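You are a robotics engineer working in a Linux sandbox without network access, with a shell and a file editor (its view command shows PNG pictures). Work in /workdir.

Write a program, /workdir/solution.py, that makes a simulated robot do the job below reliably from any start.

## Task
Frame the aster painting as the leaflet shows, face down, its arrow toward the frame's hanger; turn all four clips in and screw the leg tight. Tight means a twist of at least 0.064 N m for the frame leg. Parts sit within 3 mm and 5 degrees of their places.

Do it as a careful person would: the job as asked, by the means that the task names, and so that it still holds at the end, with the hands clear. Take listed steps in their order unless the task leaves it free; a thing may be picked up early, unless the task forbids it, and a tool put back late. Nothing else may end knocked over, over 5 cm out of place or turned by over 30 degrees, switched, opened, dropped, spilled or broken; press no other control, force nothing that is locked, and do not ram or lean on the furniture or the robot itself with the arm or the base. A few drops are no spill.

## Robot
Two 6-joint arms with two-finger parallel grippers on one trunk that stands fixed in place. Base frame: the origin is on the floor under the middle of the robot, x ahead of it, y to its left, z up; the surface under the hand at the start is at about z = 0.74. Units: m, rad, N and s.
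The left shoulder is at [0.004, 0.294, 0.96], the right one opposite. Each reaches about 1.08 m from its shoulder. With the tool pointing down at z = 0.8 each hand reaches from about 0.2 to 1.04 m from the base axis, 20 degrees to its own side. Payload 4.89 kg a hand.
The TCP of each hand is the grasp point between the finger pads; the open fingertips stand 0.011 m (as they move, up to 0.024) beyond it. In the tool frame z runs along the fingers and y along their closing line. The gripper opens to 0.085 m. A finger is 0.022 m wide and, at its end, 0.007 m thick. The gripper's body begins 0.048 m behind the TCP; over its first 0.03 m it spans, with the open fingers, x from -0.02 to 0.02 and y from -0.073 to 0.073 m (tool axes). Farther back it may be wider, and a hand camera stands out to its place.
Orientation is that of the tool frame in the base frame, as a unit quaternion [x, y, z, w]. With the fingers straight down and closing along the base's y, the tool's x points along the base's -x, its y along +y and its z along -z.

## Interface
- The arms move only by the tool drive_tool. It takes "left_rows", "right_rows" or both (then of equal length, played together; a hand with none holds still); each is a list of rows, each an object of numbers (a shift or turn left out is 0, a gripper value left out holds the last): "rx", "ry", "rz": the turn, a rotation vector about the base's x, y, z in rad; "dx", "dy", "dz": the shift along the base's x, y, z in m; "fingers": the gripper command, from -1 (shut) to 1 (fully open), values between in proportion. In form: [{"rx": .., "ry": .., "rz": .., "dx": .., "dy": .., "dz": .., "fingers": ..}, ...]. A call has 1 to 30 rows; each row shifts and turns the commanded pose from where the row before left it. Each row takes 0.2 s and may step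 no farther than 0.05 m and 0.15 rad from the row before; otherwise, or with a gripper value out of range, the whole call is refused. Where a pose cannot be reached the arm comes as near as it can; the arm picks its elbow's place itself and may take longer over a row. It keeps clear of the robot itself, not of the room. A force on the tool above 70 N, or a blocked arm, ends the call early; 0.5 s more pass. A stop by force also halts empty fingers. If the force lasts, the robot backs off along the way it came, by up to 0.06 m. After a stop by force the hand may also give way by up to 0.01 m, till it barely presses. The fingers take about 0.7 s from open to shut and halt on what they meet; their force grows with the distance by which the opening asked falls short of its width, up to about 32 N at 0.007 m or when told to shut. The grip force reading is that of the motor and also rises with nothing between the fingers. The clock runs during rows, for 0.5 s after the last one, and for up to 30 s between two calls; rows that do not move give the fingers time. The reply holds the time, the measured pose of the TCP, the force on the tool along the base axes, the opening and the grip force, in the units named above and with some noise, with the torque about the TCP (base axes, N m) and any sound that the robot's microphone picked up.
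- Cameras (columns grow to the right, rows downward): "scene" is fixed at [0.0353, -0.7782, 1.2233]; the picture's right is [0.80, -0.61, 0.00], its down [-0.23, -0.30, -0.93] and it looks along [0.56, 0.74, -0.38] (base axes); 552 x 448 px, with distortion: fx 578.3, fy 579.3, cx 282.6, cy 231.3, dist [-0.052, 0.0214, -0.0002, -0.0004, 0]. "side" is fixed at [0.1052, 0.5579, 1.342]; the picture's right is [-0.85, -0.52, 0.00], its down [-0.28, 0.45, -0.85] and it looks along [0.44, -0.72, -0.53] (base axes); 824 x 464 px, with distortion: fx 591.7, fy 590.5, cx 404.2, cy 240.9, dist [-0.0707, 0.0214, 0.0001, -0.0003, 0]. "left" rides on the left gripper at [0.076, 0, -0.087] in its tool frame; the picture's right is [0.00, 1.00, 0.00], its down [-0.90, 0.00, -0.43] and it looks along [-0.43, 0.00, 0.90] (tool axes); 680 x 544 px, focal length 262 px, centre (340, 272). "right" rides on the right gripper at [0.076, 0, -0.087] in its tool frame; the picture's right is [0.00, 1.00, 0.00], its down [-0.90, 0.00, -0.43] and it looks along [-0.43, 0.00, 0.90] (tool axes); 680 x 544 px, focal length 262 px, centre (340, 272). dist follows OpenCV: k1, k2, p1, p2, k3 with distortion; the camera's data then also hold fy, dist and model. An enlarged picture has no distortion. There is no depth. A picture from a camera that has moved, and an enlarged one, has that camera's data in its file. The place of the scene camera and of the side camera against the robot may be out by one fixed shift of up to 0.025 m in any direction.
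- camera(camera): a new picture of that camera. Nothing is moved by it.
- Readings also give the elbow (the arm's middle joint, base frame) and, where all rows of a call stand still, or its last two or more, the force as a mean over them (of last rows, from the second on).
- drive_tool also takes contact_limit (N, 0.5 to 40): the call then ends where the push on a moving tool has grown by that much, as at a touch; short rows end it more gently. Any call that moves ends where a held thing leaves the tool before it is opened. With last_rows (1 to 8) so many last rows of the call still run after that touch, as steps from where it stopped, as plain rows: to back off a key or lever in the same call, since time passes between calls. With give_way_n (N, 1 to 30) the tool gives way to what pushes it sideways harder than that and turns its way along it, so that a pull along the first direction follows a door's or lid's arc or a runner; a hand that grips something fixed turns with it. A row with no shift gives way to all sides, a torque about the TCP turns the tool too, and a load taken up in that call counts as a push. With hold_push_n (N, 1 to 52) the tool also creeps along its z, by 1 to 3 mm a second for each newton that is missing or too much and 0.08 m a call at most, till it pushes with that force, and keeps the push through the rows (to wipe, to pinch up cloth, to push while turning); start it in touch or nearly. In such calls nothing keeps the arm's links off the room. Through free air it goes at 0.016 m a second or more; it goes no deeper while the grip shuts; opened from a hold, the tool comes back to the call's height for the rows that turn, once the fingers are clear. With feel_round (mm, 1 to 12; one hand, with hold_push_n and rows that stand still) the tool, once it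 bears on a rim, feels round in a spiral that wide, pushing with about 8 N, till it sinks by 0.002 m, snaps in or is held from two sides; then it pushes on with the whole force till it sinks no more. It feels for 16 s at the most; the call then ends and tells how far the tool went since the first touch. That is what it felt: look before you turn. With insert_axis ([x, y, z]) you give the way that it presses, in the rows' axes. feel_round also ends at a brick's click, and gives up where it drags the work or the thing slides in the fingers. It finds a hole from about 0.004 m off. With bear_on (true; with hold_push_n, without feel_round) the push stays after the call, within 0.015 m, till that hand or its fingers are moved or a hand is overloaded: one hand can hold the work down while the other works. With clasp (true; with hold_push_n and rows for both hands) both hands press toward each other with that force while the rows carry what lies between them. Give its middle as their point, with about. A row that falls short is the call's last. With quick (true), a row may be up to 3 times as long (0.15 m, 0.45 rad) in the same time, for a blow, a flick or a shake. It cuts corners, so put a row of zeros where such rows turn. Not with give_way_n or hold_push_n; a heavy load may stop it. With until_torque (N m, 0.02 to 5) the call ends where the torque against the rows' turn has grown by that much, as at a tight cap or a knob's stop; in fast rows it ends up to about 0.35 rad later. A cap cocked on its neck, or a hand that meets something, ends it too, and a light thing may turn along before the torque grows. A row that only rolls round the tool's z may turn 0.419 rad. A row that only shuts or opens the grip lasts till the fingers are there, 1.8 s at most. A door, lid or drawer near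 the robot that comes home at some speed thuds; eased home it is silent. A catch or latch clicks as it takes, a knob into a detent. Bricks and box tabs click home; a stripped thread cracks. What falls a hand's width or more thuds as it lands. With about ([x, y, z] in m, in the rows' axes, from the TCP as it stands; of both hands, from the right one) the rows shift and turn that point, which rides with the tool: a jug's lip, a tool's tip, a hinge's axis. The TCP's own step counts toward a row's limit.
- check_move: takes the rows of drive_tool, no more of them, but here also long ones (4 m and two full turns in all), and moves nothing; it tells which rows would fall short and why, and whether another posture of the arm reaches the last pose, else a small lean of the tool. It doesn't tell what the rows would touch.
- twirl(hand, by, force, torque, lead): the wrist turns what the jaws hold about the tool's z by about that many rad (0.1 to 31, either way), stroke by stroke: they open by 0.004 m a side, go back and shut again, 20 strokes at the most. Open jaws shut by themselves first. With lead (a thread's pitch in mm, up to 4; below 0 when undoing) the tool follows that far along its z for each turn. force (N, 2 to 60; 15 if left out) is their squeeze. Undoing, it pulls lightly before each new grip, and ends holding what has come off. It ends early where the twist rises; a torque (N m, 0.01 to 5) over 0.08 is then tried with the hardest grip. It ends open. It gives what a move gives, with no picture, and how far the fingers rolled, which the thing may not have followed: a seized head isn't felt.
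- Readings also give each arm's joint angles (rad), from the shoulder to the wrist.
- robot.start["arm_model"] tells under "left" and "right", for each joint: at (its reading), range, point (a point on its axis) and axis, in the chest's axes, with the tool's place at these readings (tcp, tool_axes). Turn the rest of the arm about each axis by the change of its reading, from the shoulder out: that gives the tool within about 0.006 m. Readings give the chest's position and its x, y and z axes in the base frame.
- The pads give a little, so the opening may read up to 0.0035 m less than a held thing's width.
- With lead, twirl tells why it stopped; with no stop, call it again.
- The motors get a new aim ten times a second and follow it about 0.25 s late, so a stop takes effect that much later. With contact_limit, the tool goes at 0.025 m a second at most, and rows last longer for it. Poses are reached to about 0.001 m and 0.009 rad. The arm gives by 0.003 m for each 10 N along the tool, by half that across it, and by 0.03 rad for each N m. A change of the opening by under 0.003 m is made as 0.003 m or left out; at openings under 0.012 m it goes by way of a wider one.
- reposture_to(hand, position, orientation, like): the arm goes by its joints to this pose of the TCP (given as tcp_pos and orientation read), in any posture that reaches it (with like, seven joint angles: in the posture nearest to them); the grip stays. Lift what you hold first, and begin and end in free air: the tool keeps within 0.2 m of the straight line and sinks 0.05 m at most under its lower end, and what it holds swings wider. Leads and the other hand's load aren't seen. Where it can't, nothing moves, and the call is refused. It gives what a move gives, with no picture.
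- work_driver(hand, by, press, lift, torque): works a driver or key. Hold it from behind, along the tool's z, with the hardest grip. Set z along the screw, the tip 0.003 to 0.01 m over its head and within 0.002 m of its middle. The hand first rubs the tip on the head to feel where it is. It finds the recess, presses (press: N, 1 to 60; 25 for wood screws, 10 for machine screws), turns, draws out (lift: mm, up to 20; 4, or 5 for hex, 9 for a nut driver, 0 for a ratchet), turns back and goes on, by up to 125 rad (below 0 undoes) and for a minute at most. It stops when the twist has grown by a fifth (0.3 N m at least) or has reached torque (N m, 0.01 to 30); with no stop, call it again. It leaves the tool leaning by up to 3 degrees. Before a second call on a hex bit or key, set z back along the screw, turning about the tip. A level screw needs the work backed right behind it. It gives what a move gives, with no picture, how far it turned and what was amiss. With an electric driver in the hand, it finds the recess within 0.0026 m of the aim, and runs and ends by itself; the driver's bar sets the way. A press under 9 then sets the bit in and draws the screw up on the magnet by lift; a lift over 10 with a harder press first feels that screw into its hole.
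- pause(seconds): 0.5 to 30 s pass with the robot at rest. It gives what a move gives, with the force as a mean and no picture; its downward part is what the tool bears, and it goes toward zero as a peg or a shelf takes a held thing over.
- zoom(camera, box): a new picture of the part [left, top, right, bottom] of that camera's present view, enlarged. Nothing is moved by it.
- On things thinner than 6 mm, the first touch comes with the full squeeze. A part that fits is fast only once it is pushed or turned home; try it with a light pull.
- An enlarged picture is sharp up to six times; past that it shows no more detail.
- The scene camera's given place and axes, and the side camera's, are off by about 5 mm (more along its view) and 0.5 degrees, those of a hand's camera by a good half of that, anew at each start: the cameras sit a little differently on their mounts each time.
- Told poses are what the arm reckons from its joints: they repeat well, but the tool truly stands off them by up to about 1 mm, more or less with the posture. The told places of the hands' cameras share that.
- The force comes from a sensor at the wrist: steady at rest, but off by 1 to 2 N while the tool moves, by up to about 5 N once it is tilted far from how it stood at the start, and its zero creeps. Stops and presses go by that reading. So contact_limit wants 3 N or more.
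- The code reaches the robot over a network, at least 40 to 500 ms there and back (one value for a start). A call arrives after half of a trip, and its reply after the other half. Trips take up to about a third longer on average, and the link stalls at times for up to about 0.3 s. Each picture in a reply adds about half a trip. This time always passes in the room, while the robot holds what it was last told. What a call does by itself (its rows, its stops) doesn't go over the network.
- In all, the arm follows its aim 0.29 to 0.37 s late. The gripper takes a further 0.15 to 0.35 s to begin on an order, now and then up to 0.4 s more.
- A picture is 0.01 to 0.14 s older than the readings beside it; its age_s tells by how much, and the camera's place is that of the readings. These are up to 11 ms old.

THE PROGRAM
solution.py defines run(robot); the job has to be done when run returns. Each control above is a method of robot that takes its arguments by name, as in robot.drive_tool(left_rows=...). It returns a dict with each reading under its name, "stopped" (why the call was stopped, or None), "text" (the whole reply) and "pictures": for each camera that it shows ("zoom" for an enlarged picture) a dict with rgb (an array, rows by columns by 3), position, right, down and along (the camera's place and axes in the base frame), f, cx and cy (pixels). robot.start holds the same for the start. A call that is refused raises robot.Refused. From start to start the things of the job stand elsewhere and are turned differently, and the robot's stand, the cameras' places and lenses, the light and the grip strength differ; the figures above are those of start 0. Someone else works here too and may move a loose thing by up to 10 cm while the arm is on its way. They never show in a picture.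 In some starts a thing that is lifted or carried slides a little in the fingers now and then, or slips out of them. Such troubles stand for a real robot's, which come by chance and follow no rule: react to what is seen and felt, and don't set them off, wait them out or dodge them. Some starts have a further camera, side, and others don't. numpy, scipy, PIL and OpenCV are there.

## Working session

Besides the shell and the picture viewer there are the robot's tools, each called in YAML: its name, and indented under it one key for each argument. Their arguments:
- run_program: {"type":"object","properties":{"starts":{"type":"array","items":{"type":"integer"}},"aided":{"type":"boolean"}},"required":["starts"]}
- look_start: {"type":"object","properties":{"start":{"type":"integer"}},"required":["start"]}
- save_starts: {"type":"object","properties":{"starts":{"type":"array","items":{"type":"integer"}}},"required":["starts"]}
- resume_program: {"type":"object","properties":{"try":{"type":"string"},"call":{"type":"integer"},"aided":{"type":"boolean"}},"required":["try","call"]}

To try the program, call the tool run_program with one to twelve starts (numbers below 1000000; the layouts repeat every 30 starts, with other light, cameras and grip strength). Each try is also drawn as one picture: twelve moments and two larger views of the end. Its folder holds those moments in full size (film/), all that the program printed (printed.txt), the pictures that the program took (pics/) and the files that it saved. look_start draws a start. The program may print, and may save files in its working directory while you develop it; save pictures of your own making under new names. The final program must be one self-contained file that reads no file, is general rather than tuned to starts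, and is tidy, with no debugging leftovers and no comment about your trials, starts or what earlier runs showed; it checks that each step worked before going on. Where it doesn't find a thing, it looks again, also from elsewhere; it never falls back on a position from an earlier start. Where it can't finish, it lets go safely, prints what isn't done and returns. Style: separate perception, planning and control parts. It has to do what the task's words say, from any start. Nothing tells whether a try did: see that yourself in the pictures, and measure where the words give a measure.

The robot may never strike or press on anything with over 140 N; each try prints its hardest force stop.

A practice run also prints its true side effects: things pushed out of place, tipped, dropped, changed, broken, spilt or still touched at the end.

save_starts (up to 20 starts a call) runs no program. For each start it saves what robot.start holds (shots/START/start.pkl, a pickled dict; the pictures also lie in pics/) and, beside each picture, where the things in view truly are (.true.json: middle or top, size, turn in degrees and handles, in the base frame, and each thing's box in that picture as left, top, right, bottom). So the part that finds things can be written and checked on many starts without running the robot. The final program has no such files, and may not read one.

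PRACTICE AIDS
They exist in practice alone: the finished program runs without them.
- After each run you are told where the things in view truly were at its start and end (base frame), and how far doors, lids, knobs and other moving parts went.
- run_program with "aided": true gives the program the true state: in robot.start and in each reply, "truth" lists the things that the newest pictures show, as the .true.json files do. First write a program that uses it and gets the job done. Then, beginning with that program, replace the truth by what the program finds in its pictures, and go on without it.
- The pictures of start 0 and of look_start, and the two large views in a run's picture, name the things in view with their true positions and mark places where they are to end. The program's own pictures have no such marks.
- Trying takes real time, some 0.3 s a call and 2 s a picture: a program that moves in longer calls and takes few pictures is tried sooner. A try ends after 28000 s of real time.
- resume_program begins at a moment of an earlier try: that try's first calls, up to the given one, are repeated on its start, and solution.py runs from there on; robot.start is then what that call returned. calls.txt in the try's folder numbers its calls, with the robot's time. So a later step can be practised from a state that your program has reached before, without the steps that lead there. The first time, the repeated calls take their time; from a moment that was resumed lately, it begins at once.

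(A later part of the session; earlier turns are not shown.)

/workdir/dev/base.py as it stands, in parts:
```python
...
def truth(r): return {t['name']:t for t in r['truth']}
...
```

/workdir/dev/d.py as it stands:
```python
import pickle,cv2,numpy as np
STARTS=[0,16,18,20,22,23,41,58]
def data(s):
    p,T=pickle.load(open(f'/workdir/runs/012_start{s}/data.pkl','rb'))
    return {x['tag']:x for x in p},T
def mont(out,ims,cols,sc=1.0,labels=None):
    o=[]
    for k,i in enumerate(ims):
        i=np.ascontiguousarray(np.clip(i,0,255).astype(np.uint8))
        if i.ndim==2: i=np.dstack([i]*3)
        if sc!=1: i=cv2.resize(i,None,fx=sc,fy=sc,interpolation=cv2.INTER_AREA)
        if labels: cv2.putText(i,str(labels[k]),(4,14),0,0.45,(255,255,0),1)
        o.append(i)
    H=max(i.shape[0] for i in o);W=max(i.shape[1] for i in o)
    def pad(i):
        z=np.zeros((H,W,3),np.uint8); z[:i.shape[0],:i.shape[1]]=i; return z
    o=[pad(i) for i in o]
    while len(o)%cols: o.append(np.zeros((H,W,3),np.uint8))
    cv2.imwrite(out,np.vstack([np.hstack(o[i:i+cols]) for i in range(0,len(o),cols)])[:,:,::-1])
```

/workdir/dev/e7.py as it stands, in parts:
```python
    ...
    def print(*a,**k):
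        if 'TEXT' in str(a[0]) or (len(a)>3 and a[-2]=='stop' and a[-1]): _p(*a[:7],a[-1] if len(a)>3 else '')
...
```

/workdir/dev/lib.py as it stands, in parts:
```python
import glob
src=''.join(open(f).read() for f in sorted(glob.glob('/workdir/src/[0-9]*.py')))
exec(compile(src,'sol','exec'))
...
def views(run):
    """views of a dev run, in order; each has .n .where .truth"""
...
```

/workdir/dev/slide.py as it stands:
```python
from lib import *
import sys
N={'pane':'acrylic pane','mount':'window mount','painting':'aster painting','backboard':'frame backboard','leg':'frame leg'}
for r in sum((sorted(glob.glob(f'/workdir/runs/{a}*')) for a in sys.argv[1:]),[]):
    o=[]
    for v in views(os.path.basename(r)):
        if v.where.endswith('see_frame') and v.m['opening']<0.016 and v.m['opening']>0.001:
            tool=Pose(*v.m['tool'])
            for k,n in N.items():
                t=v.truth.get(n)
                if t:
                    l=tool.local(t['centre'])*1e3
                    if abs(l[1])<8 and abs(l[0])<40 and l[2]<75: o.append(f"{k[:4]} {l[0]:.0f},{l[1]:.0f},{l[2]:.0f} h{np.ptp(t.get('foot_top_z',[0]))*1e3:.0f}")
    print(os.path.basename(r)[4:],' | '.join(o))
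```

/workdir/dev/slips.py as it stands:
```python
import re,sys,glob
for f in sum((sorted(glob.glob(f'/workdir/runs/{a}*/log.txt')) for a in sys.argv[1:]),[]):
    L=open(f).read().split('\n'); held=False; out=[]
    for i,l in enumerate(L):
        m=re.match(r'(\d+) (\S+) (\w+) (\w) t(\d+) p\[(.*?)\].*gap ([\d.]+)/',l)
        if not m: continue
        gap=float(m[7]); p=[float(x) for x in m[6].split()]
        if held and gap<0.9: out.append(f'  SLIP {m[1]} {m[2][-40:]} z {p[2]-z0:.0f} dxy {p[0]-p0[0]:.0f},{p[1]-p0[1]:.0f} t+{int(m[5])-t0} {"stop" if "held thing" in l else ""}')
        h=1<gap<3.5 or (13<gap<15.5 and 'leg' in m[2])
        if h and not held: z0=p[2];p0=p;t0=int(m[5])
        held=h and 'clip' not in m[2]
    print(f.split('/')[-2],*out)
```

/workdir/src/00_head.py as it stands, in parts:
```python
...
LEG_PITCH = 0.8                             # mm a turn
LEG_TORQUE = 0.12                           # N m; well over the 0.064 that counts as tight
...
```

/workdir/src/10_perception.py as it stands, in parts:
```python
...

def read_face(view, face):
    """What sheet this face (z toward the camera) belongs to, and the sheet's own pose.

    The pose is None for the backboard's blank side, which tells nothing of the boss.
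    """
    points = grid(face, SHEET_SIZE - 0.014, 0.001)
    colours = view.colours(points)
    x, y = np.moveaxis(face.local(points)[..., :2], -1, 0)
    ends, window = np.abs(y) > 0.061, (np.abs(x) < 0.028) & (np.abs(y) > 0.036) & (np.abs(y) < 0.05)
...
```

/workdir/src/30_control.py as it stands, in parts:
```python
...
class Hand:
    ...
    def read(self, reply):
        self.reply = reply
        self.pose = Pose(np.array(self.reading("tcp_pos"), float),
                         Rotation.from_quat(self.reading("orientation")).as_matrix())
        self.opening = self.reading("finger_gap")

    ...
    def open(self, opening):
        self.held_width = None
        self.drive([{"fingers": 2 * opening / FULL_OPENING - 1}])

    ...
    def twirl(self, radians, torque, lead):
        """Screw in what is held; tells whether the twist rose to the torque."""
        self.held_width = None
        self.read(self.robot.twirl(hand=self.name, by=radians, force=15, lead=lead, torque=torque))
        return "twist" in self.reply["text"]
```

```bash
cd /workdir && for s in 25 28; do grep -E "enter_stud" runs/017_start$s/log.txt | sed -E 's/ M\[[^]]*\]//; s/stopped in row.*changed.*/TOUCH/; s/fit_leg.*drive//' | cut -c1-200 | tail -n +3; grep "T frame leg" runs/017_start$s/log.txt | tail -1;  grep "T frame backb" runs/017_start$s/log.txt | tail -1; done; cd dev; python3 -c "
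from lib import *
for v in views('017_start25'):
    if 'settle' in v.where and v.n<110: print(v.n,v.truth['acrylic pane'],v.truth['picture frame'])
"; grep -E "settle" ../runs/017_start25/log.txt | sed -E 's/ M\[[^]]*\]//; s/stopped in row.*changed.*/TOUCH/; s/lay_in.*drive//' | head -24 | cut -c1-120
```

```text
264  r t556 p[404.4  17.7 825.2] F[-0.1, 0.6, 1.2] gap 14.7/34 q7 0.7 || TOUCH
265  r t557 p[404.4  17.7 825.2] F[-0.6, 0.3, 0.9] gap 14.7/34 q7 0.7 || TOUCH
266  r t560 p[428.5  17.3 834.3] F[-0.7, 0.1, 0.1] gap 14.7/34 q7 0.6
267  r t562 p[428.4  16.6 831.4] F[-0.2, 0.2, 0.9] gap 14.7/34 q7 0.6 || TOUCH
268  r t563 p[428.4  16.7 831.4] F[-0.1, 0.2, 1.0] gap 14.7/34 q7 0.6 || TOUCH
269  r t573 p[429.4  16.4 828.8] F[-0.3, 0.0, 2.1] gap 14.7/34 q7 0.6 || the right tool went since the first touch: [0.001, 0.0, -0.0024] | stopped in row 5 (right hand): it sank and bears again, or i
      T frame leg [0.402, 0.017, 0.834] -90.0 0
      T frame backboard [0.402, 0.018, 0.764] -90.0 0
232  r t549 p[446.7 -79.1 826.1] F[0.0, -0.5, 0.7] gap 14.9/43 q7 0.5 || TOUCH
233  r t550 p[446.8 -79.1 826.1] F[-0.1, -0.4, 0.6] gap 14.9/44 q7 0.5 || TOUCH
234  r t552 p[473.  -78.3 834.7] F[0.1, -0.8, 0.2] gap 14.9/44 q7 0.4
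235  r t554 p[473.1 -78.4 832.4] F[0.4, -0.6, 1.2] gap 14.9/44 q7 0.4 || TOUCH
236  r t556 p[473.2 -78.3 832.4] F[0.2, -0.5, 1.3] gap 14.9/44 q7 0.4 || TOUCH
237  r t565 p[475.  -80.3 830. ] F[0.5, -0.5, 0.3] gap 14.9/44 q7 0.4 || the right tool went since the first touch: [0.0019, -0.0022, -0.0019] | stopped in row 5 (right hand): it sank and bears again,
      T frame leg [0.447, -0.08, 0.834] -90.0 0
      T frame backboard [0.447, -0.081, 0.764] -89.0 0
80 {'name': 'acrylic pane', 'centre': [0.401, 0.016, 0.755], 'size': [0.152, 0.102, 0.002], 'yaw': -90.0, 'tilt': 0, 'foot_top_z': [0.754, 0.756]} {'name': 'picture frame', 'centre': [0.401, 0.016, 0.757], 'size': [0.192, 0.142, 0.017], 'yaw': -90.0, 'tilt': 0, 'foot_top_z': [0.748, 0.765]}
99 {'name': 'acrylic pane', 'centre': [0.401, 0.016, 0.755], 'size': [0.152, 0.102, 0.002], 'yaw': -90.0, 'tilt': 0, 'foot_top_z': [0.754, 0.756]} {'name': 'picture frame', 'centre': [0.401, 0.016, 0.757], 'size': [0.192, 0.142, 0.017], 'yaw': -90.0, 'tilt': 0, 'foot_top_z': [0.748, 0.765]}
79  r t151 p[400.7  61.4 897. ] F[0.0, 0.7, 0.2] gap 85.3/0 q7 -0.8
80 lay_in>settle>view_frame>see_frame camer
81  r t154 p[442.3  73.3 805.2] F[0.4, -0.2, 0.3] gap 0.0/25 q7 -0.9
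82  r t158 p[442.   73.3 781.5] F[-0.1, 0.4, 0.9] gap 0.0/25 q7 -0.9 || TOUCH
83  r t160 p[442.   73.3 781.5] F[0.0, 0.6, 0.4] gap 0.0/24 q7 -0.9 || TOUCH
84  r t162 p[362.2 -43.8 805. ] F[-0.1, 0.4, 0.0] gap 0.0/24 q7 -1.0
85  r t166 p[361.7 -43.3 779.7] F[0.1, 0.4, 0.8] gap 0.0/24 q7 -1.0 || TOUCH
86  r t167 p[361.7 -43.3 779.7] F[0.4, 0.1, 1.1] gap 0.0/24 q7 -1.0 || TOUCH
87  r t169 p[442.7 -43.  805.3] F[-0.3, 0.2, 0.0] gap 0.0/25 q7 -1.0
88  r t173 p[442.3 -42.8 781.7] F[0.3, 0.4, 1.0] gap 0.0/25 q7 -1.1 || TOUCH
89  r t175 p[442.3 -42.8 781.7] F[0.4, 0.2, 1.0] gap 0.0/24 q7 -1.1 || TOUCH
90  r t177 p[360.9  72.9 805.2] F[0.3, 0.7, 0.2] gap 0.0/25 q7 -0.8
91  r t181 p[361.1  72.3 779.7] F[0.0, 0.3, 0.8] gap 0.0/24 q7 -0.8 || TOUCH
92  r t182 p[361.2  72.5 779.7] F[-0.1, 0.0, 1.3] gap 0.0/24 q7 -0.8 || TOUCH
93  r t184 p[442.1  14.9 804.7] F[-0.3, 0.0, 0.5] gap 0.0/25 q7 -1.0
94  r t189 p[441.9  14.9 781.7] F[0.3, 0.0, 0.4] gap 0.0/24 q7 -1.0 || TOUCH
95  r t190 p[441.9  14.9 781.7] F[0.1, 0.4, 0.6] gap 0.0/25 q7 -1.0 || TOUCH
96  r t192 p[438.3  14.7 779.7] F[0.4, -1.2, 4.9] gap 0.0/24 q7 -1.0
97  r t194 p[437.9  14.4 797.6] F[0.0, 0.3, -0.5] gap 0.0/25 q7 -1.0
98  r t196 p[401.   61.6 897.9] F[0.2, 0.1, 0.3] gap 85.3/0 q7 -0.9
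99 lay_in>settle>view_frame>see_frame camer
100  r t199 p[441.8  73.2 804.4] F[0.1, 0.5, 0.1] gap 0.0/28 q7 -0.9
101  r t203 p[441.6  73.2 781.8] F[-0.7, 0.3, 0.8] gap 0.0/28 q7 -0.9 || TOUCH
102  r t204 p[441.5  73.3 780.5] F[-0.1, 0.2, 0.3] gap 0.0/28 q7 -0.9 || TOUCH
```

```bash
cd /workdir && cat > dev/ed.py <<'E'
def sub(f,a,b,n=1):
    f='/workdir/src/'+{'h':'00_head.py','p':'10_perception.py','l':'20_planning.py','c':'30_control.py','j':'40_job.py'}.get(f,f)
    s=open(f).read(); assert s.count(a)>=1,(f,a); assert n!=1 or s.count(a)==1,('many',a); open(f,'w').write(s.replace(a,b))
E
cd dev && python3 - <<'E'
from ed import sub
sub('l','[0.040, 0.058, 0]','[0.036, 0.058, 0]')
sub('c','''    def twirl(self, radians, torque, lead):
        """Screw in what is held; tells whether the twist rose to the torque."""
        self.held_width = None
        self.read(self.robot.twirl(hand=self.name, by=radians, force=15, lead=lead, torque=torque))
        return "twist" in self.reply["text"]
''','''    def screw_in(self, torque, lead):
        """Turn what is between the fingers by up to six turns; tells whether it took the torque."""
        self.held_width = None
        for _ in range(3):
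            self.read(self.robot.twirl(hand=self.name, by=4 * np.pi, force=15, lead=lead, torque=torque))
            if "torque asked for" in self.reply["text"]:
                return True
        return False
''')
sub('j','hand.twirl(8 * np.pi, LEG_TORQUE, LEG_PITCH)','hand.screw_in(LEG_TORQUE, LEG_PITCH)')
E
cd ..
./build.sh dev
```

```text
1348 solution.py
```

run_program:
  starts: [101,102,103,104,105,106,107,108,109,110,111,112]
  aided: true

```text
start 101: the program ran to its end; ended at 630 s after 248 calls; force stops 0; side effects: none; picture: runs/018_start101/film.png
truly, at the start (base frame, m): acrylic pane middle [0.395, -0.125, 0.799], turned -90.0 degrees; window mount middle [0.53, 0.355, 0.799], turned -90.0 degrees; aster painting middle [0.53, -0.125, 0.799], turned -90.0 degrees; frame backboard middle [0.391, 0.355, 0.799], turned -90.0 degrees; frame leg middle [0.36, 0.045, 0.788], turned -90.0 degrees; right turn clip middle [0.498, 0.032, 0.767], turned to 0.0 degrees (shut 0.0, open 90.0); near turn clip middle [0.442, 0.067, 0.767], turned to 0.0 degrees (shut 0.0, open 90.0); picture frame leaflet middle [0.78, 0.174, 0.873], turned -83.0 degrees; left turn clip middle [0.502, 0.198, 0.767], turned to 0.0 degrees (shut 0.0, open 90.0); picture frame middle [0.5, 0.115, 0.757], turned -90.0 degrees; far turn clip middle [0.558, 0.147, 0.767], turned to 0.0 degrees (shut 0.0, open 90.0); picture frame drawing board middle [0.47, 0.115, 0.75], turned -90.0 degrees
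truly, at the end (base frame, m): acrylic pane middle [0.5, 0.115, 0.755], turned -89.0 degrees; window mount middle [0.5, 0.116, 0.757], turned -88.0 degrees; aster painting middle [0.5, 0.116, 0.759], turned -88.0 degrees; frame backboard middle [0.5, 0.116, 0.764], turned -88.0 degrees; frame leg middle [0.526, 0.117, 0.797], turned -89.0 degrees; left turn clip middle [0.49, 0.188, 0.767], turned to 90.3 degrees (shut 0.0, open 90.0); right turn clip middle [0.509, 0.043, 0.767], turned to 90.2 degrees (shut 0.0, open 90.0); far turn clip middle [0.546, 0.159, 0.767], turned to 90.1 degrees (shut 0.0, open 90.0); near turn clip middle [0.453, 0.077, 0.767], turned to 90.1 degrees (shut 0.0, open 90.0)
truly, parts that move: right turn clip turns from 0 (shut) to 90 (open) degrees: 0 at the start, 0 to 90.3 on the way, 90.2 at the end; near turn clip turns from 0 (shut) to 90 (open) degrees: 0 at the start, 0 to 90.1 on the way, 90.1 at the end; left turn clip turns from 0 (shut) to 90 (open) degrees: 0 at the start, 0 to 90.3 on the way, 90.3 at the end; far turn clip turns from 0 (shut) to 90 (open) degrees: 0 at the start, 0 to 90.1 on the way, 90.1 at the end
The painting is framed, the clips are turned in and the leg is tight.

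start 102: the program ran to its end; ended at 1030 s after 438 calls; force stops 0; side effects: none; picture: runs/018_start102/film.png
truly, at the start (base frame, m): acrylic pane middle [0.295, -0.175, 0.799], turned -90.0 degrees; window mount middle [0.43, 0.305, 0.799], turned -90.0 degrees; aster painting middle [0.43, -0.175, 0.799], turned -90.0 degrees; frame backboard middle [0.291, 0.305, 0.799], turned -90.0 degrees; frame leg middle [0.26, -0.005, 0.788], turned -90.0 degrees; picture frame leaflet middle [0.68, 0.116, 0.873], turned -101.0 degrees; right turn clip middle [0.398, -0.018, 0.767], turned to 0.0 degrees (shut 0.0, open 90.0); left turn clip middle [0.402, 0.148, 0.767], turned to 0.0 degrees (shut 0.0, open 90.0); far turn clip middle [0.458, 0.097, 0.767], turned to 0.0 degrees (shut 0.0, open 90.0); near turn clip middle [0.342, 0.017, 0.767], turned to 0.0 degrees (shut 0.0, open 90.0); picture frame middle [0.4, 0.065, 0.757], turned -90.0 degrees; picture frame drawing board middle [0.37, 0.065, 0.75], turned -90.0 degrees
truly, at the end (base frame, m): acrylic pane middle [0.399, 0.066, 0.755], turned -89.0 degrees; window mount middle [0.4, 0.065, 0.757], turned -88.0 degrees; aster painting middle [0.4, 0.065, 0.759], turned -88.0 degrees; frame backboard middle [0.4, 0.066, 0.764], turned -88.0 degrees; frame leg middle [0.426, 0.066, 0.797], turned -86.0 degrees; left turn clip middle [0.39, 0.138, 0.767], turned to 89.5 degrees (shut 0.0, open 90.0); right turn clip middle [0.41, -0.007, 0.767], turned to 90.6 degrees (shut 0.0, open 90.0); near turn clip middle [0.353, 0.026, 0.767], turned to 89.7 degrees (shut 0.0, open 90.0); far turn clip middle [0.446, 0.109, 0.767], turned to 90.0 degrees (shut 0.0, open 90.0)
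truly, parts that move: right turn clip turns from 0 (shut) to 90 (open) degrees: 0 at the start, 0 to 90.6 on the way, 90.6 at the end; left turn clip turns from 0 (shut) to 90 (open) degrees: 0 at the start, 0 to 89.5 on the way, 89.5 at the end; far turn clip turns from 0 (shut) to 90 (open) degrees: 0 at the start, 0 to 90 on the way, 90 at the end; near turn clip turns from 0 (shut) to 90 (open) degrees: 0 at the start, 0 to 89.7 on the way, 89.7 at the end
The painting is framed, the clips are turned in and the leg is tight.

start 103: the program ran to its end; ended at 627 s after 249 calls; force stops 0; side effects: none; picture: runs/018_start103/film.png
truly, at the start (base frame, m): acrylic pane middle [0.345, -0.225, 0.799], turned -90.0 degrees; window mount middle [0.48, 0.255, 0.799], turned -90.0 degrees; aster painting middle [0.48, -0.225, 0.799], turned -90.0 degrees; frame backboard middle [0.341, 0.255, 0.799], turned -90.0 degrees; frame leg middle [0.31, -0.055, 0.788], turned -90.0 degrees; right turn clip middle [0.448, -0.068, 0.767], turned to 0.0 degrees (shut 0.0, open 90.0); picture frame leaflet middle [0.699, 0.122, 0.873], turned -91.0 degrees; near turn clip middle [0.392, -0.033, 0.767], turned to 0.0 degrees (shut 0.0, open 90.0); picture frame middle [0.45, 0.015, 0.757], turned -90.0 degrees; far turn clip middle [0.508, 0.047, 0.767], turned to 0.0 degrees (shut 0.0, open 90.0); left turn clip middle [0.452, 0.098, 0.767], turned to 0.0 degrees (shut 0.0, open 90.0); picture frame drawing board middle [0.42, 0.015, 0.75], turned -90.0 degrees
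truly, at the end (base frame, m): acrylic pane middle [0.448, 0.016, 0.755], turned -90.0 degrees; window mount middle [0.448, 0.016, 0.757], turned -90.0 degrees; aster painting middle [0.448, 0.016, 0.759], turned -90.0 degrees; frame backboard middle [0.448, 0.015, 0.764], turned -89.0 degrees; frame leg middle [0.474, 0.016, 0.797], turned -86.0 degrees; right turn clip middle [0.456, -0.057, 0.767], turned to 89.6 degrees (shut 0.0, open 90.0); left turn clip middle [0.44, 0.088, 0.767], turned to 90.2 degrees (shut 0.0, open 90.0); near turn clip middle [0.4, -0.023, 0.767], turned to 90.4 degrees (shut 0.0, open 90.0); far turn clip middle [0.495, 0.058, 0.767], turned to 90.3 degrees (shut 0.0, open 90.0); picture frame leaflet middle [0.699, 0.122, 0.873], turned -91.0 degrees
truly, parts that move: right turn clip turns from 0 (shut) to 90 (open) degrees: 0 at the start, 0 to 89.6 on the way, 89.6 at the end; near turn clip turns from 0 (shut) to 90 (open) degrees: 0 at the start, 0 to 90.4 on the way, 90.4 at the end; far turn clip turns from 0 (shut) to 90 (open) degrees: 0 at the start, 0 to 90.3 on the way, 90.3 at the end; left turn clip turns from 0 (shut) to 90 (open) degrees: 0 at the start, 0 to 90.3 on the way, 90.2 at the end
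The painting is framed, the clips are turned in and the leg is tight.

start 104: the program ran to its end; ended at 620 s after 245 calls; force stops 0; side effects: none; picture: runs/018_start104/film.png
truly, at the start (base frame, m): acrylic pane middle [0.345, -0.325, 0.799], turned -90.0 degrees; window mount middle [0.48, 0.155, 0.799], turned -90.0 degrees; aster painting middle [0.48, -0.325, 0.799], turned -90.0 degrees; frame backboard middle [0.341, 0.155, 0.799], turned -90.0 degrees; frame leg middle [0.31, -0.155, 0.788], turned -90.0 degrees; far turn clip middle [0.508, -0.053, 0.767], turned to 0.0 degrees (shut 0.0, open 90.0); left turn clip middle [0.452, -0.002, 0.767], turned to 0.0 degrees (shut 0.0, open 90.0); picture frame middle [0.45, -0.085, 0.757], turned -90.0 degrees; picture frame leaflet middle [0.734, -0.173, 0.873], turned -95.0 degrees; picture frame drawing board middle [0.42, -0.085, 0.75], turned -90.0 degrees; right turn clip middle [0.448, -0.168, 0.767], turned to 0.0 degrees (shut 0.0, open 90.0); near turn clip middle [0.392, -0.133, 0.767], turned to 0.0 degrees (shut 0.0, open 90.0)
truly, at the end (base frame, m): acrylic pane middle [0.451, -0.084, 0.755], turned -91.0 degrees; window mount middle [0.451, -0.084, 0.757], turned -92.0 degrees; aster painting middle [0.451, -0.084, 0.759], turned -92.0 degrees; frame backboard middle [0.451, -0.085, 0.764], turned -91.0 degrees; frame leg middle [0.477, -0.085, 0.797], turned -90.0 degrees; left turn clip middle [0.444, -0.012, 0.767], turned to 90.0 degrees (shut 0.0, open 90.0); right turn clip middle [0.457, -0.157, 0.767], turned to 90.0 degrees (shut 0.0, open 90.0); near turn clip middle [0.402, -0.121, 0.767], turned to 90.2 degrees (shut 0.0, open 90.0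); far turn clip middle [0.499, -0.043, 0.767], turned to 89.9 degrees (shut 0.0, open 90.0)
truly, parts that move: far turn clip turns from 0 (shut) to 90 (open) degrees: 0 at the start, 0 to 89.9 on the way, 89.9 at the end; left turn clip turns from 0 (shut) to 90 (open) degrees: 0 at the start, 0 to 90 on the way, 90 at the end; right turn clip turns from 0 (shut) to 90 (open) degrees: 0 at the start, 0 to 90 on the way, 90 at the end; near turn clip turns from 0 (shut) to 90 (open) degrees: 0 at the start, 0 to 90.2 on the way, 90.2 at the end
The painting is framed, the clips are turned in and the leg is tight.

start 105: the program ran to its end; ended at 670 s after 245 calls; force stops 0; side effects: none; picture: runs/018_start105/film.png
truly, at the start (base frame, m): acrylic pane middle [0.295, -0.175, 0.799], turned -90.0 degrees; window mount middle [0.43, 0.305, 0.799], turned -90.0 degrees; aster painting middle [0.43, -0.175, 0.799], turned -90.0 degrees; frame backboard middle [0.291, 0.305, 0.799], turned -90.0 degrees; frame leg middle [0.26, -0.005, 0.788], turned -90.0 degrees; picture frame leaflet middle [0.688, 0.095, 0.873], turned -97.0 degrees; right turn clip middle [0.398, -0.018, 0.767], turned to 0.0 degrees (shut 0.0, open 90.0); far turn clip middle [0.458, 0.097, 0.767], turned to 0.0 degrees (shut 0.0, open 90.0); picture frame middle [0.4, 0.065, 0.757], turned -90.0 degrees; near turn clip middle [0.342, 0.017, 0.767], turned to 0.0 degrees (shut 0.0, open 90.0); picture frame drawing board middle [0.37, 0.065, 0.75], turned -90.0 degrees; left turn clip middle [0.402, 0.148, 0.767], turned to 0.0 degrees (shut 0.0, open 90.0)
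truly, at the end (base frame, m): acrylic pane middle [0.403, 0.062, 0.755], turned -76.0 degrees; window mount middle [0.403, 0.062, 0.757], turned -76.0 degrees; aster painting middle [0.403, 0.062, 0.759], turned -76.0 degrees; frame backboard middle [0.402, 0.062, 0.764], turned -76.0 degrees; frame leg middle [0.427, 0.068, 0.797], turned -80.0 degrees; left turn clip middle [0.377, 0.13, 0.767], turned to 90.1 degrees (shut 0.0, open 90.0); right turn clip middle [0.428, -0.007, 0.767], turned to 89.8 degrees (shut 0.0, open 90.0); near turn clip middle [0.366, 0.013, 0.767], turned to 90.0 degrees (shut 0.0, open 90.0); far turn clip middle [0.438, 0.114, 0.767], turned to 90.0 degrees (shut 0.0, open 90.0)
truly, parts that move: right turn clip turns from 0 (shut) to 90 (open) degrees: 0 at the start, 0 to 89.8 on the way, 89.8 at the end; far turn clip turns from 0 (shut) to 90 (open) degrees: 0 at the start, 0 to 90 on the way, 90 at the end; near turn clip turns from 0 (shut) to 90 (open) degrees: 0 at the start, 0 to 90 on the way, 90 at the end; left turn clip turns from 0 (shut) to 90 (open) degrees: 0 at the start, 0 to 90.1 on the way, 90.1 at the end
The painting is framed, the clips are turned in and the leg is tight.

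start 106: the program ran to its end; ended at 698 s after 244 calls; force stops 0; side effects: none; picture: runs/018_start106/film.png
truly, at the start (base frame, m): acrylic pane middle [0.295, -0.175, 0.799], turned -90.0 degrees; window mount middle [0.43, 0.305, 0.799], turned -90.0 degrees; aster painting middle [0.43, -0.175, 0.799], turned -90.0 degrees; frame backboard middle [0.291, 0.305, 0.799], turned -90.0 degrees; frame leg middle [0.26, -0.005, 0.788], turned -90.0 degrees; left turn clip middle [0.402, 0.148, 0.767], turned to 0.0 degrees (shut 0.0, open 90.0); far turn clip middle [0.458, 0.097, 0.767], turned to 0.0 degrees (shut 0.0, open 90.0); right turn clip middle [0.398, -0.018, 0.767], turned to 0.0 degrees (shut 0.0, open 90.0); picture frame leaflet middle [0.693, 0.04, 0.873], turned -92.0 degrees; picture frame middle [0.4, 0.065, 0.757], turned -90.0 degrees; near turn clip middle [0.342, 0.017, 0.767], turned to 0.0 degrees (shut 0.0, open 90.0); picture frame drawing board middle [0.37, 0.065, 0.75], turned -90.0 degrees
truly, at the end (base frame, m): acrylic pane middle [0.402, 0.061, 0.755], turned -90.0 degrees; window mount middle [0.403, 0.061, 0.757], turned -90.0 degrees; aster painting middle [0.403, 0.06, 0.759], turned -90.0 degrees; frame backboard middle [0.402, 0.06, 0.764], turned -90.0 degrees; frame leg middle [0.428, 0.06, 0.797], turned -86.0 degrees; right turn clip middle [0.41, -0.012, 0.767], turned to 89.8 degrees (shut 0.0, open 90.0); left turn clip middle [0.394, 0.133, 0.767], turned to 89.4 degrees (shut 0.0, open 90.0); near turn clip middle [0.354, 0.023, 0.767], turned to 89.8 degrees (shut 0.0, open 90.0); far turn clip middle [0.449, 0.102, 0.767], turned to 90.1 degrees (shut 0.0, open 90.0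)
truly, parts that move: left turn clip turns from 0 (shut) to 90 (open) degrees: 0 at the start, 0 to 89.4 on the way, 89.4 at the end; far turn clip turns from 0 (shut) to 90 (open) degrees: 0 at the start, 0 to 90.1 on the way, 90.1 at the end; right turn clip turns from 0 (shut) to 90 (open) degrees: 0 at the start, 0 to 89.8 on the way, 89.8 at the end; near turn clip turns from 0 (shut) to 90 (open) degrees: 0 at the start, 0 to 89.9 on the way, 89.8 at the end
The painting is framed, the clips are turned in and the leg is tight.

start 107: the program ran to its end; ended at 622 s after 323 calls; force stops 0; side effects: none; picture: runs/018_start107/film.png
truly, at the start (base frame, m): acrylic pane middle [0.345, -0.225, 0.799], turned -90.0 degrees; window mount middle [0.48, 0.255, 0.799], turned -90.0 degrees; aster painting middle [0.48, -0.225, 0.799], turned -90.0 degrees; frame backboard middle [0.341, 0.255, 0.799], turned -90.0 degrees; frame leg middle [0.31, -0.055, 0.788], turned -90.0 degrees; picture frame leaflet middle [0.719, -0.052, 0.873], turned -86.0 degrees; right turn clip middle [0.448, -0.068, 0.767], turned to 0.0 degrees (shut 0.0, open 90.0); left turn clip middle [0.452, 0.098, 0.767], turned to 0.0 degrees (shut 0.0, open 90.0); far turn clip middle [0.508, 0.047, 0.767], turned to 0.0 degrees (shut 0.0, open 90.0); near turn clip middle [0.392, -0.033, 0.767], turned to 0.0 degrees (shut 0.0, open 90.0); picture frame middle [0.45, 0.015, 0.757], turned -90.0 degrees; picture frame drawing board middle [0.42, 0.015, 0.75], turned -90.0 degrees
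truly, at the end (base frame, m): acrylic pane middle [0.345, -0.225, 0.799], turned -90.0 degrees; window mount middle [0.48, 0.255, 0.799], turned -90.0 degrees; aster painting middle [0.48, -0.225, 0.799], turned -90.0 degrees; frame backboard middle [0.34, 0.255, 0.799], turned -90.0 degrees; frame leg middle [0.31, -0.055, 0.788], turned -90.0 degrees; left turn clip middle [0.453, 0.098, 0.767], turned to 0.0 degrees (shut 0.0, open 90.0); right turn clip middle [0.448, -0.068, 0.767], turned to 0.0 degrees (shut 0.0, open 90.0); near turn clip middle [0.392, -0.033, 0.767], turned to 0.0 degrees (shut 0.0, open 90.0); far turn clip middle [0.508, 0.047, 0.767], turned to 0.0 degrees (shut 0.0, open 90.0)
truly, parts that move: right turn clip turns from 0 (shut) to 90 (open) degrees: 0 at the start, 0 to 0 on the way, 0 at the end; left turn clip turns from 0 (shut) to 90 (open) degrees: 0 at the start, 0 to 0 on the way, 0 at the end; far turn clip turns from 0 (shut) to 90 (open) degrees: 0 at the start, 0 to 0 on the way, 0 at the end; near turn clip turns from 0 (shut) to 90 (open) degrees: 0 at the start, 0 to 0 on the way, 0 at the end
Stopped: the pane can't be brought into the frame. Not done: laying in the pane, laying in the mount, laying in the painting, laying in the backboard, turning the clips in, screwing the leg on.

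start 108: the program ran to its end; ended at 662 s after 323 calls; force stops 0; side effects: none; picture: runs/018_start108/film.png
truly, at the start (base frame, m): acrylic pane middle [0.295, -0.275, 0.799], turned -90.0 degrees; window mount middle [0.43, 0.205, 0.799], turned -90.0 degrees; aster painting middle [0.43, -0.275, 0.799], turned -90.0 degrees; frame backboard middle [0.291, 0.205, 0.799], turned -90.0 degrees; frame leg middle [0.26, -0.105, 0.788], turned -90.0 degrees; picture frame leaflet middle [0.681, -0.089, 0.873], turned -85.0 degrees; far turn clip middle [0.458, -0.003, 0.767], turned to 0.0 degrees (shut 0.0, open 90.0); left turn clip middle [0.402, 0.048, 0.767], turned to 0.0 degrees (shut 0.0, open 90.0); right turn clip middle [0.398, -0.118, 0.767], turned to 0.0 degrees (shut 0.0, open 90.0); picture frame middle [0.4, -0.035, 0.757], turned -90.0 degrees; near turn clip middle [0.342, -0.083, 0.767], turned to 0.0 degrees (shut 0.0, open 90.0); picture frame drawing board middle [0.37, -0.035, 0.75], turned -90.0 degrees
truly, at the end (base frame, m): acrylic pane middle [0.295, -0.275, 0.799], turned -90.0 degrees; window mount middle [0.43, 0.205, 0.799], turned -90.0 degrees; aster painting middle [0.43, -0.275, 0.799], turned -90.0 degrees; frame backboard middle [0.29, 0.205, 0.799], turned -90.0 degrees; frame leg middle [0.26, -0.105, 0.788], turned -90.0 degrees; left turn clip middle [0.403, 0.048, 0.767], turned to 0.0 degrees (shut 0.0, open 90.0); right turn clip middle [0.398, -0.118, 0.767], turned to 0.0 degrees (shut 0.0, open 90.0); near turn clip middle [0.342, -0.083, 0.767], turned to 0.0 degrees (shut 0.0, open 90.0); far turn clip middle [0.458, -0.003, 0.767], turned to 0.0 degrees (shut 0.0, open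 90.0)
truly, parts that move: far turn clip turns from 0 (shut) to 90 (open) degrees: 0 at the start, 0 to 0 on the way, 0 at the end; left turn clip turns from 0 (shut) to 90 (open) degrees: 0 at the start, 0 to 0 on the way, 0 at the end; right turn clip turns from 0 (shut) to 90 (open) degrees: 0 at the start, 0 to 0 on the way, 0 at the end; near turn clip turns from 0 (shut) to 90 (open) degrees: 0 at the start, 0 to 0 on the way, 0 at the end
Stopped: the pane can't be brought into the frame. Not done: laying in the pane, laying in the mount, laying in the painting, laying in the backboard, turning the clips in, screwing the leg on.

start 109: the program ran to its end; ended at 607 s after 249 calls; force stops 0; side effects: none; picture: runs/018_start109/film.png
truly, at the start (base frame, m): acrylic pane middle [0.295, -0.275, 0.799], turned -90.0 degrees; window mount middle [0.43, 0.205, 0.799], turned -90.0 degrees; aster painting middle [0.43, -0.275, 0.799], turned -90.0 degrees; frame backboard middle [0.291, 0.205, 0.799], turned -90.0 degrees; frame leg middle [0.26, -0.105, 0.788], turned -90.0 degrees; picture frame leaflet middle [0.677, -0.023, 0.873], turned -89.0 degrees; far turn clip middle [0.458, -0.003, 0.767], turned to 0.0 degrees (shut 0.0, open 90.0); left turn clip middle [0.402, 0.048, 0.767], turned to 0.0 degrees (shut 0.0, open 90.0); right turn clip middle [0.398, -0.118, 0.767], turned to 0.0 degrees (shut 0.0, open 90.0); picture frame middle [0.4, -0.035, 0.757], turned -90.0 degrees; near turn clip middle [0.342, -0.083, 0.767], turned to 0.0 degrees (shut 0.0, open 90.0); picture frame drawing board middle [0.37, -0.035, 0.75], turned -90.0 degrees
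truly, at the end (base frame, m): acrylic pane middle [0.401, -0.034, 0.755], turned -90.0 degrees; window mount middle [0.4, -0.033, 0.757], turned -90.0 degrees; aster painting middle [0.4, -0.034, 0.759], turned -90.0 degrees; frame backboard middle [0.401, -0.034, 0.764], turned -90.0 degrees; frame leg middle [0.427, -0.034, 0.797], turned -83.0 degrees; left turn clip middle [0.392, 0.038, 0.767], turned to 90.1 degrees (shut 0.0, open 90.0); right turn clip middle [0.408, -0.107, 0.767], turned to 89.6 degrees (shut 0.0, open 90.0); near turn clip middle [0.353, -0.072, 0.767], turned to 90.6 degrees (shut 0.0, open 90.0); far turn clip middle [0.448, 0.008, 0.767], turned to 90.2 degrees (shut 0.0, open 90.0)
truly, parts that move: far turn clip turns from 0 (shut) to 90 (open) degrees: 0 at the start, 0 to 90.2 on the way, 90.2 at the end; left turn clip turns from 0 (shut) to 90 (open) degrees: 0 at the start, 0 to 90.1 on the way, 90.1 at the end; right turn clip turns from 0 (shut) to 90 (open) degrees: 0 at the start, 0 to 89.6 on the way, 89.6 at the end; near turn clip turns from 0 (shut) to 90 (open) degrees: 0 at the start, 0 to 90.6 on the way, 90.6 at the end
The painting is framed, the clips are turned in and the leg is tight.

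start 110: the program ran to its end; ended at 625 s after 244 calls; force stops 0; side effects: none; picture: runs/018_start110/film.png
truly, at the start (base frame, m): acrylic pane middle [0.295, -0.225, 0.799], turned -90.0 degrees; window mount middle [0.43, 0.255, 0.799], turned -90.0 degrees; aster painting middle [0.43, -0.225, 0.799], turned -90.0 degrees; frame backboard middle [0.291, 0.255, 0.799], turned -90.0 degrees; frame leg middle [0.26, -0.055, 0.788], turned -90.0 degrees; picture frame leaflet middle [0.662, 0.089, 0.873], turned -91.0 degrees; left turn clip middle [0.402, 0.098, 0.767], turned to 0.0 degrees (shut 0.0, open 90.0); far turn clip middle [0.458, 0.047, 0.767], turned to 0.0 degrees (shut 0.0, open 90.0); picture frame middle [0.4, 0.015, 0.757], turned -90.0 degrees; light switch rocker middle [0.985, 0.35, 1.143], turned to 7.0 degrees (shut -7.0, open 7.0); picture frame drawing board middle [0.37, 0.015, 0.75], turned -90.0 degrees
truly, at the end (base frame, m): acrylic pane middle [0.4, 0.016, 0.755], turned -90.0 degrees; window mount middle [0.4, 0.016, 0.757], turned -90.0 degrees; aster painting middle [0.4, 0.016, 0.759], turned -90.0 degrees; frame backboard middle [0.399, 0.016, 0.764], turned -90.0 degrees; frame leg middle [0.425, 0.016, 0.797], turned -85.0 degrees; left turn clip middle [0.391, 0.089, 0.767], turned to 89.8 degrees (shut 0.0, open 90.0); right turn clip middle [0.407, -0.056, 0.767], turned to 89.3 degrees (shut 0.0, open 90.0); near turn clip middle [0.352, -0.022, 0.767], turned to 90.4 degrees (shut 0.0, open 90.0); far turn clip middle [0.447, 0.058, 0.767], turned to 90.0 degrees (shut 0.0, open 90.0)
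truly, parts that move: left turn clip turns from 0 (shut) to 90 (open) degrees: 0 at the start, 0 to 89.8 on the way, 89.8 at the end; far turn clip turns from 0 (shut) to 90 (open) degrees: 0 at the start, 0 to 90 on the way, 90 at the end; light switch rocker turns from -7 (shut) to 7 (open) degrees: 7 at the start, 7 to 7 on the way, 7 at the end; near turn clip turns from 0 (shut) to 90 (open) degrees: 0 at the start, 0 to 90.4 on the way, 90.4 at the end; right turn clip turns from 0 (shut) to 90 (open) degrees: 0 at the start, 0 to 89.3 on the way, 89.3 at the end
The painting is framed, the clips are turned in and the leg is tight.

start 111: the program ran to its end; ended at 672 s after 249 calls; force stops 0; side effects: none; picture: runs/018_start111/film.png
truly, at the start (base frame, m): acrylic pane middle [0.295, -0.225, 0.799], turned -90.0 degrees; window mount middle [0.43, 0.255, 0.799], turned -90.0 degrees; aster painting middle [0.43, -0.225, 0.799], turned -90.0 degrees; frame backboard middle [0.291, 0.255, 0.799], turned -90.0 degrees; frame leg middle [0.26, -0.055, 0.788], turned -90.0 degrees; picture frame leaflet middle [0.674, 0.105, 0.873], turned -101.0 degrees; far turn clip middle [0.458, 0.047, 0.767], turned to 0.0 degrees (shut 0.0, open 90.0); right turn clip middle [0.398, -0.068, 0.767], turned to 0.0 degrees (shut 0.0, open 90.0); left turn clip middle [0.402, 0.098, 0.767], turned to 0.0 degrees (shut 0.0, open 90.0); near turn clip middle [0.342, -0.033, 0.767], turned to 0.0 degrees (shut 0.0, open 90.0); picture frame middle [0.4, 0.015, 0.757], turned -90.0 degrees
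truly, at the end (base frame, m): acrylic pane middle [0.403, 0.019, 0.755], turned -91.0 degrees; window mount middle [0.403, 0.019, 0.757], turned -90.0 degrees; aster painting middle [0.403, 0.018, 0.759], turned -90.0 degrees; frame backboard middle [0.403, 0.018, 0.764], turned -90.0 degrees; frame leg middle [0.429, 0.018, 0.797], turned -89.0 degrees; left turn clip middle [0.395, 0.091, 0.767], turned to 90.0 degrees (shut 0.0, open 90.0); right turn clip middle [0.41, -0.054, 0.767], turned to 90.3 degrees (shut 0.0, open 90.0); far turn clip middle [0.451, 0.06, 0.767], turned to 89.9 degrees (shut 0.0, open 90.0); near turn clip middle [0.355, -0.019, 0.767], turned to 89.4 degrees (shut 0.0, open 90.0)
truly, parts that move: far turn clip turns from 0 (shut) to 90 (open) degrees: 0 at the start, 0 to 89.9 on the way, 89.9 at the end; right turn clip turns from 0 (shut) to 90 (open) degrees: 0 at the start, 0 to 90.3 on the way, 90.3 at the end; left turn clip turns from 0 (shut) to 90 (open) degrees: 0 at the start, 0 to 90 on the way, 90 at the end; near turn clip turns from 0 (shut) to 90 (open) degrees: 0 at the start, 0 to 89.5 on the way, 89.4 at the end
The painting is framed, the clips are turned in and the leg is tight.

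start 112: the program ran to its end; ended at 612 s after 247 calls; force stops 0; side effects: none; picture: runs/018_start112/film.png
truly, at the start (base frame, m): acrylic pane middle [0.295, -0.225, 0.799], turned -90.0 degrees; window mount middle [0.43, 0.255, 0.799], turned -90.0 degrees; aster painting middle [0.43, -0.225, 0.799], turned -90.0 degrees; frame backboard middle [0.291, 0.255, 0.799], turned -90.0 degrees; frame leg middle [0.26, -0.055, 0.788], turned -90.0 degrees; picture frame leaflet middle [0.668, -0.063, 0.873], turned -92.0 degrees; left turn clip middle [0.402, 0.098, 0.767], turned to 0.0 degrees (shut 0.0, open 90.0); far turn clip middle [0.458, 0.047, 0.767], turned to 0.0 degrees (shut 0.0, open 90.0); right turn clip middle [0.398, -0.068, 0.767], turned to 0.0 degrees (shut 0.0, open 90.0); near turn clip middle [0.342, -0.033, 0.767], turned to 0.0 degrees (shut 0.0, open 90.0); picture frame middle [0.4, 0.015, 0.757], turned -90.0 degrees; picture frame drawing board middle [0.37, 0.015, 0.75], turned -90.0 degrees
truly, at the end (base frame, m): acrylic pane middle [0.404, 0.017, 0.755], turned -92.0 degrees; window mount middle [0.403, 0.017, 0.757], turned -92.0 degrees; aster painting middle [0.403, 0.017, 0.759], turned -92.0 degrees; frame backboard middle [0.404, 0.018, 0.764], turned -92.0 degrees; frame leg middle [0.43, 0.017, 0.797], turned -90.0 degrees; left turn clip middle [0.398, 0.09, 0.767], turned to 89.5 degrees (shut 0.0, open 90.0); right turn clip middle [0.409, -0.055, 0.767], turned to 90.0 degrees (shut 0.0, open 90.0); far turn clip middle [0.452, 0.058, 0.767], turned to 89.5 degrees (shut 0.0, open 90.0); near turn clip middle [0.355, -0.019, 0.767], turned to 89.6 degrees (shut 0.0, open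 90.0)
truly, parts that move: left turn clip turns from 0 (shut) to 90 (open) degrees: 0 at the start, 0 to 89.5 on the way, 89.5 at the end; far turn clip turns from 0 (shut) to 90 (open) degrees: 0 at the start, 0 to 89.5 on the way, 89.5 at the end; right turn clip turns from 0 (shut) to 90 (open) degrees: 0 at the start, 0 to 90 on the way, 90 at the end; near turn clip turns from 0 (shut) to 90 (open) degrees: 0 at the start, 0 to 89.6 on the way, 89.6 at the end
The painting is framed, the clips are turned in and the leg is tight.
```

```bash
cd /workdir && python3 dev/slips.py 018 | grep SLIP; cd dev; python3 slide.py 018; cd ..; for s in 102 107 108; do echo == $s; grep -E "= (read_face|find_stands)" runs/018_start$s/log.txt | sed -E 's/P\(\[ *([-0-9.]+) +([-0-9.]+)[^)]*\)/(\1,\2)/g; s/    = //; s/read_face//' | head -12 | tr '\n' ' ' | cut -c1-700; echo; done; grep -E "T picture frame |^[0-9]+ .*camer" runs/018_start105/log.txt | grep -B1 "T picture frame " | grep -v "^--" | cut -c1-100 | tail -12
```

```text
start101 pane 0,0,48 h103 | moun -2,0,50 h103 | pain -2,-0,48 h102 | back 25,-3,49 h103 | leg 1,-0,30 h68
start102 pane -1,0,50 h103 | moun 1,-0,49 h103 | pain 1,0,49 h103 | back 25,-3,49 h102 | leg -2,-0,30 h67
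start103 pane 1,1,49 h103 | moun 1,-0,48 h102 | pain 2,0,53 h103 | back 25,-3,49 h102 | leg 1,0,29 h67
start104 pane 0,-0,66 h104 | moun -0,-1,48 h102 | pain 1,0,57 h103 | back 28,-3,49 h103 | leg -1,-1,29 h67
start105 pane 1,-0,49 h103 | moun 1,-0,49 h103 | pain 2,-0,49 h103 | back 23,-3,53 h111 | leg -1,0,30 h67
start106 pane 1,0,48 h102 | moun 1,-0,49 h103 | pain 1,0,49 h103 | back 25,-3,49 h103 | leg 2,-1,30 h67
start107 
start108 
start109 pane 2,0,49 h102 | moun -2,-0,50 h102 | pain 0,0,49 h102 | back 25,-2,49 h103 | leg 2,0,29 h67
start110 pane -0,0,49 h103 | moun -1,-0,49 h102 | pain -1,-0,48 h103 | back 24,-3,49 h103 | leg 1,-0,29 h67
start111 pane -1,1,49 h103 | moun 1,0,49 h103 | pain -2,0,50 h102 | back 25,-2,48 h102 | leg 2,1,30 h67
start112 pane -1,1,48 h103 | moun 2,0,49 h102 | pain 1,-1,49 h102 | back 25,-3,49 h103 | leg 0,0,30 h67
== 102
find_stands [[(294.4,305.2), (429.5,305.1), (429.4,-175.7)], [(259.5,-5.1)]] find_stands [[(294.5,306.), (430.2,305.9), (430.1,-176.4)], [(259.5,-5.1)]] find_stands [[(294.5,305.2), (430.2,305.9), (430.1,-176.4)], [(260.2,-4.3)]]  [mount, (430.4,304.3)]  [backboard, (291.9,305.6)]  [painting, (430.2,-177.5)] find_stands [[(294.5,305.2), (429.5,305.1), (429.4,-175.7)], [(259.5,-5.1)]] find_stands [[(294.5,306.), (429.5,305.9), (430.9,-176.4)], [(259.5,-5.1)]] find_stands [[(294.5,305.2), (430.2,305.9), (430.9,-176.4)], [(260.2,-5.1)]]  [mount, (430.4,304.4)]  [backboard, (291.9,305.6)]  [painting, (430.7,-177.6)] 

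== 107
find_stands [[(344.2,257.7), (478.5,255.5), (480.,-225.2)], [(310.5,-53.5)]] find_stands [[(344.2,257.8), (480.,258.5), (480.7,-225.2)], [(310.5,-54.2)]] find_stands [[(344.2,257.), (480.,257.7), (480.7,-225.3)], [(310.5,-54.3)]]  [mount, (480.3,256.4)]  [backboard, (342.,255.4)]  [painting, (480.9,-226.9)] find_stands [[(345.,254.8), (479.3,254.8), (480.,-224.5)], [(309.7,-54.2)]] find_stands [[(344.2,257.), (480.,258.5), (480.7,-225.2)], [(309.7,-54.2)]] find_stands [[(344.2,256.2), (480.,257.), (480.7,-226.)], [(310.5,-54.2)]]  [mount, (480.3,256.4)]  [backboard, (342.,255.5)]  [painting, (480.9,-227.1)] 

== 108
find_stands [[(294.3,204.7), (430.,205.5), (430.8,-274.5)], [(259.8,-104.3)]] find_stands [[(293.5,208.5), (430.8,-274.5), (430.,208.5)], [(259.,-104.3)]] find_stands [[(294.2,207.7), (430.8,-276.), (430.,207.7)], [(259.,-103.5)]]  [mount, (430.4,206.8)]  [backboard, (291.9,205.2)]  [painting, (430.7,-276.2)] find_stands [[(293.5,205.5), (429.3,-274.5), (429.3,206.2)], [(259.7,-104.3)]] find_stands [[(293.5,208.5), (430.,-275.3), (430.,208.5)], [(259.,-104.3)]] find_stands [[(294.2,207.7), (430.,-274.5), (430.,207.7)], [(259.,-103.5)]]  [backboard, (291.9,205.)]  [mount, (430.4,206.7)]  [painting, (430.3,-273.)] 

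80 lay_in>settle>view_frame>see_frame camer
      T picture frame [0.403, 0.064, 0.757] -77.0 0
106 lay_in>lay_down><genexpr>>stand_in_frame>frame_is_there camer
      T picture frame [0.403, 0.068, 0.757] -77.0 0
137 lay_in>lay_down><genexpr>>stand_in_frame>frame_is_there camer
      T picture frame [0.404, 0.064, 0.757] -77.0 0
193 turn_clips>see_clips>view_frame>see_frame camer
      T picture frame [0.404, 0.063, 0.757] -76.0 0
201 turn_clips>see_clips>view_frame>see_frame camer
      T picture frame [0.404, 0.062, 0.757] -76.0 0
209 turn_clips>see_clips>view_frame>see_frame camer
      T picture frame [0.403, 0.062, 0.757] -76.0 0
```

```bash
cd /workdir/dev && cat > t6.py <<'E'
from lib import *
ims=[]
for s in (102,107,108):
    vs=[v for v in views(f'018_start{s}') if v.where.endswith('survey>inspect')][:7]
    for v in vs:
        w=v(); c=np.array(v.truth['acrylic pane']['centre'])
        if np.linalg.norm((w.camera.origin-c)[:2])<0.1 and w.camera.origin[0]<c[0]: ims.append(w.raw); break
mont('../tmp/a.png',ims,3,0.75)
E
python3 t6.py
```

```text
Traceback (most recent call last):
  File "/workdir/dev/t6.py", line 8, in <module>
    mont('../tmp/a.png',ims,3,0.75)
    ~~~~^^^^^^^^^^^^^^^^^^^^^^^^^^^
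  File "/workdir/dev/d.py", line 14, in mont
    H=max(i.shape[0] for i in o);W=max(i.shape[1] for i in o)
ValueError: max() iterable argument is empty
```

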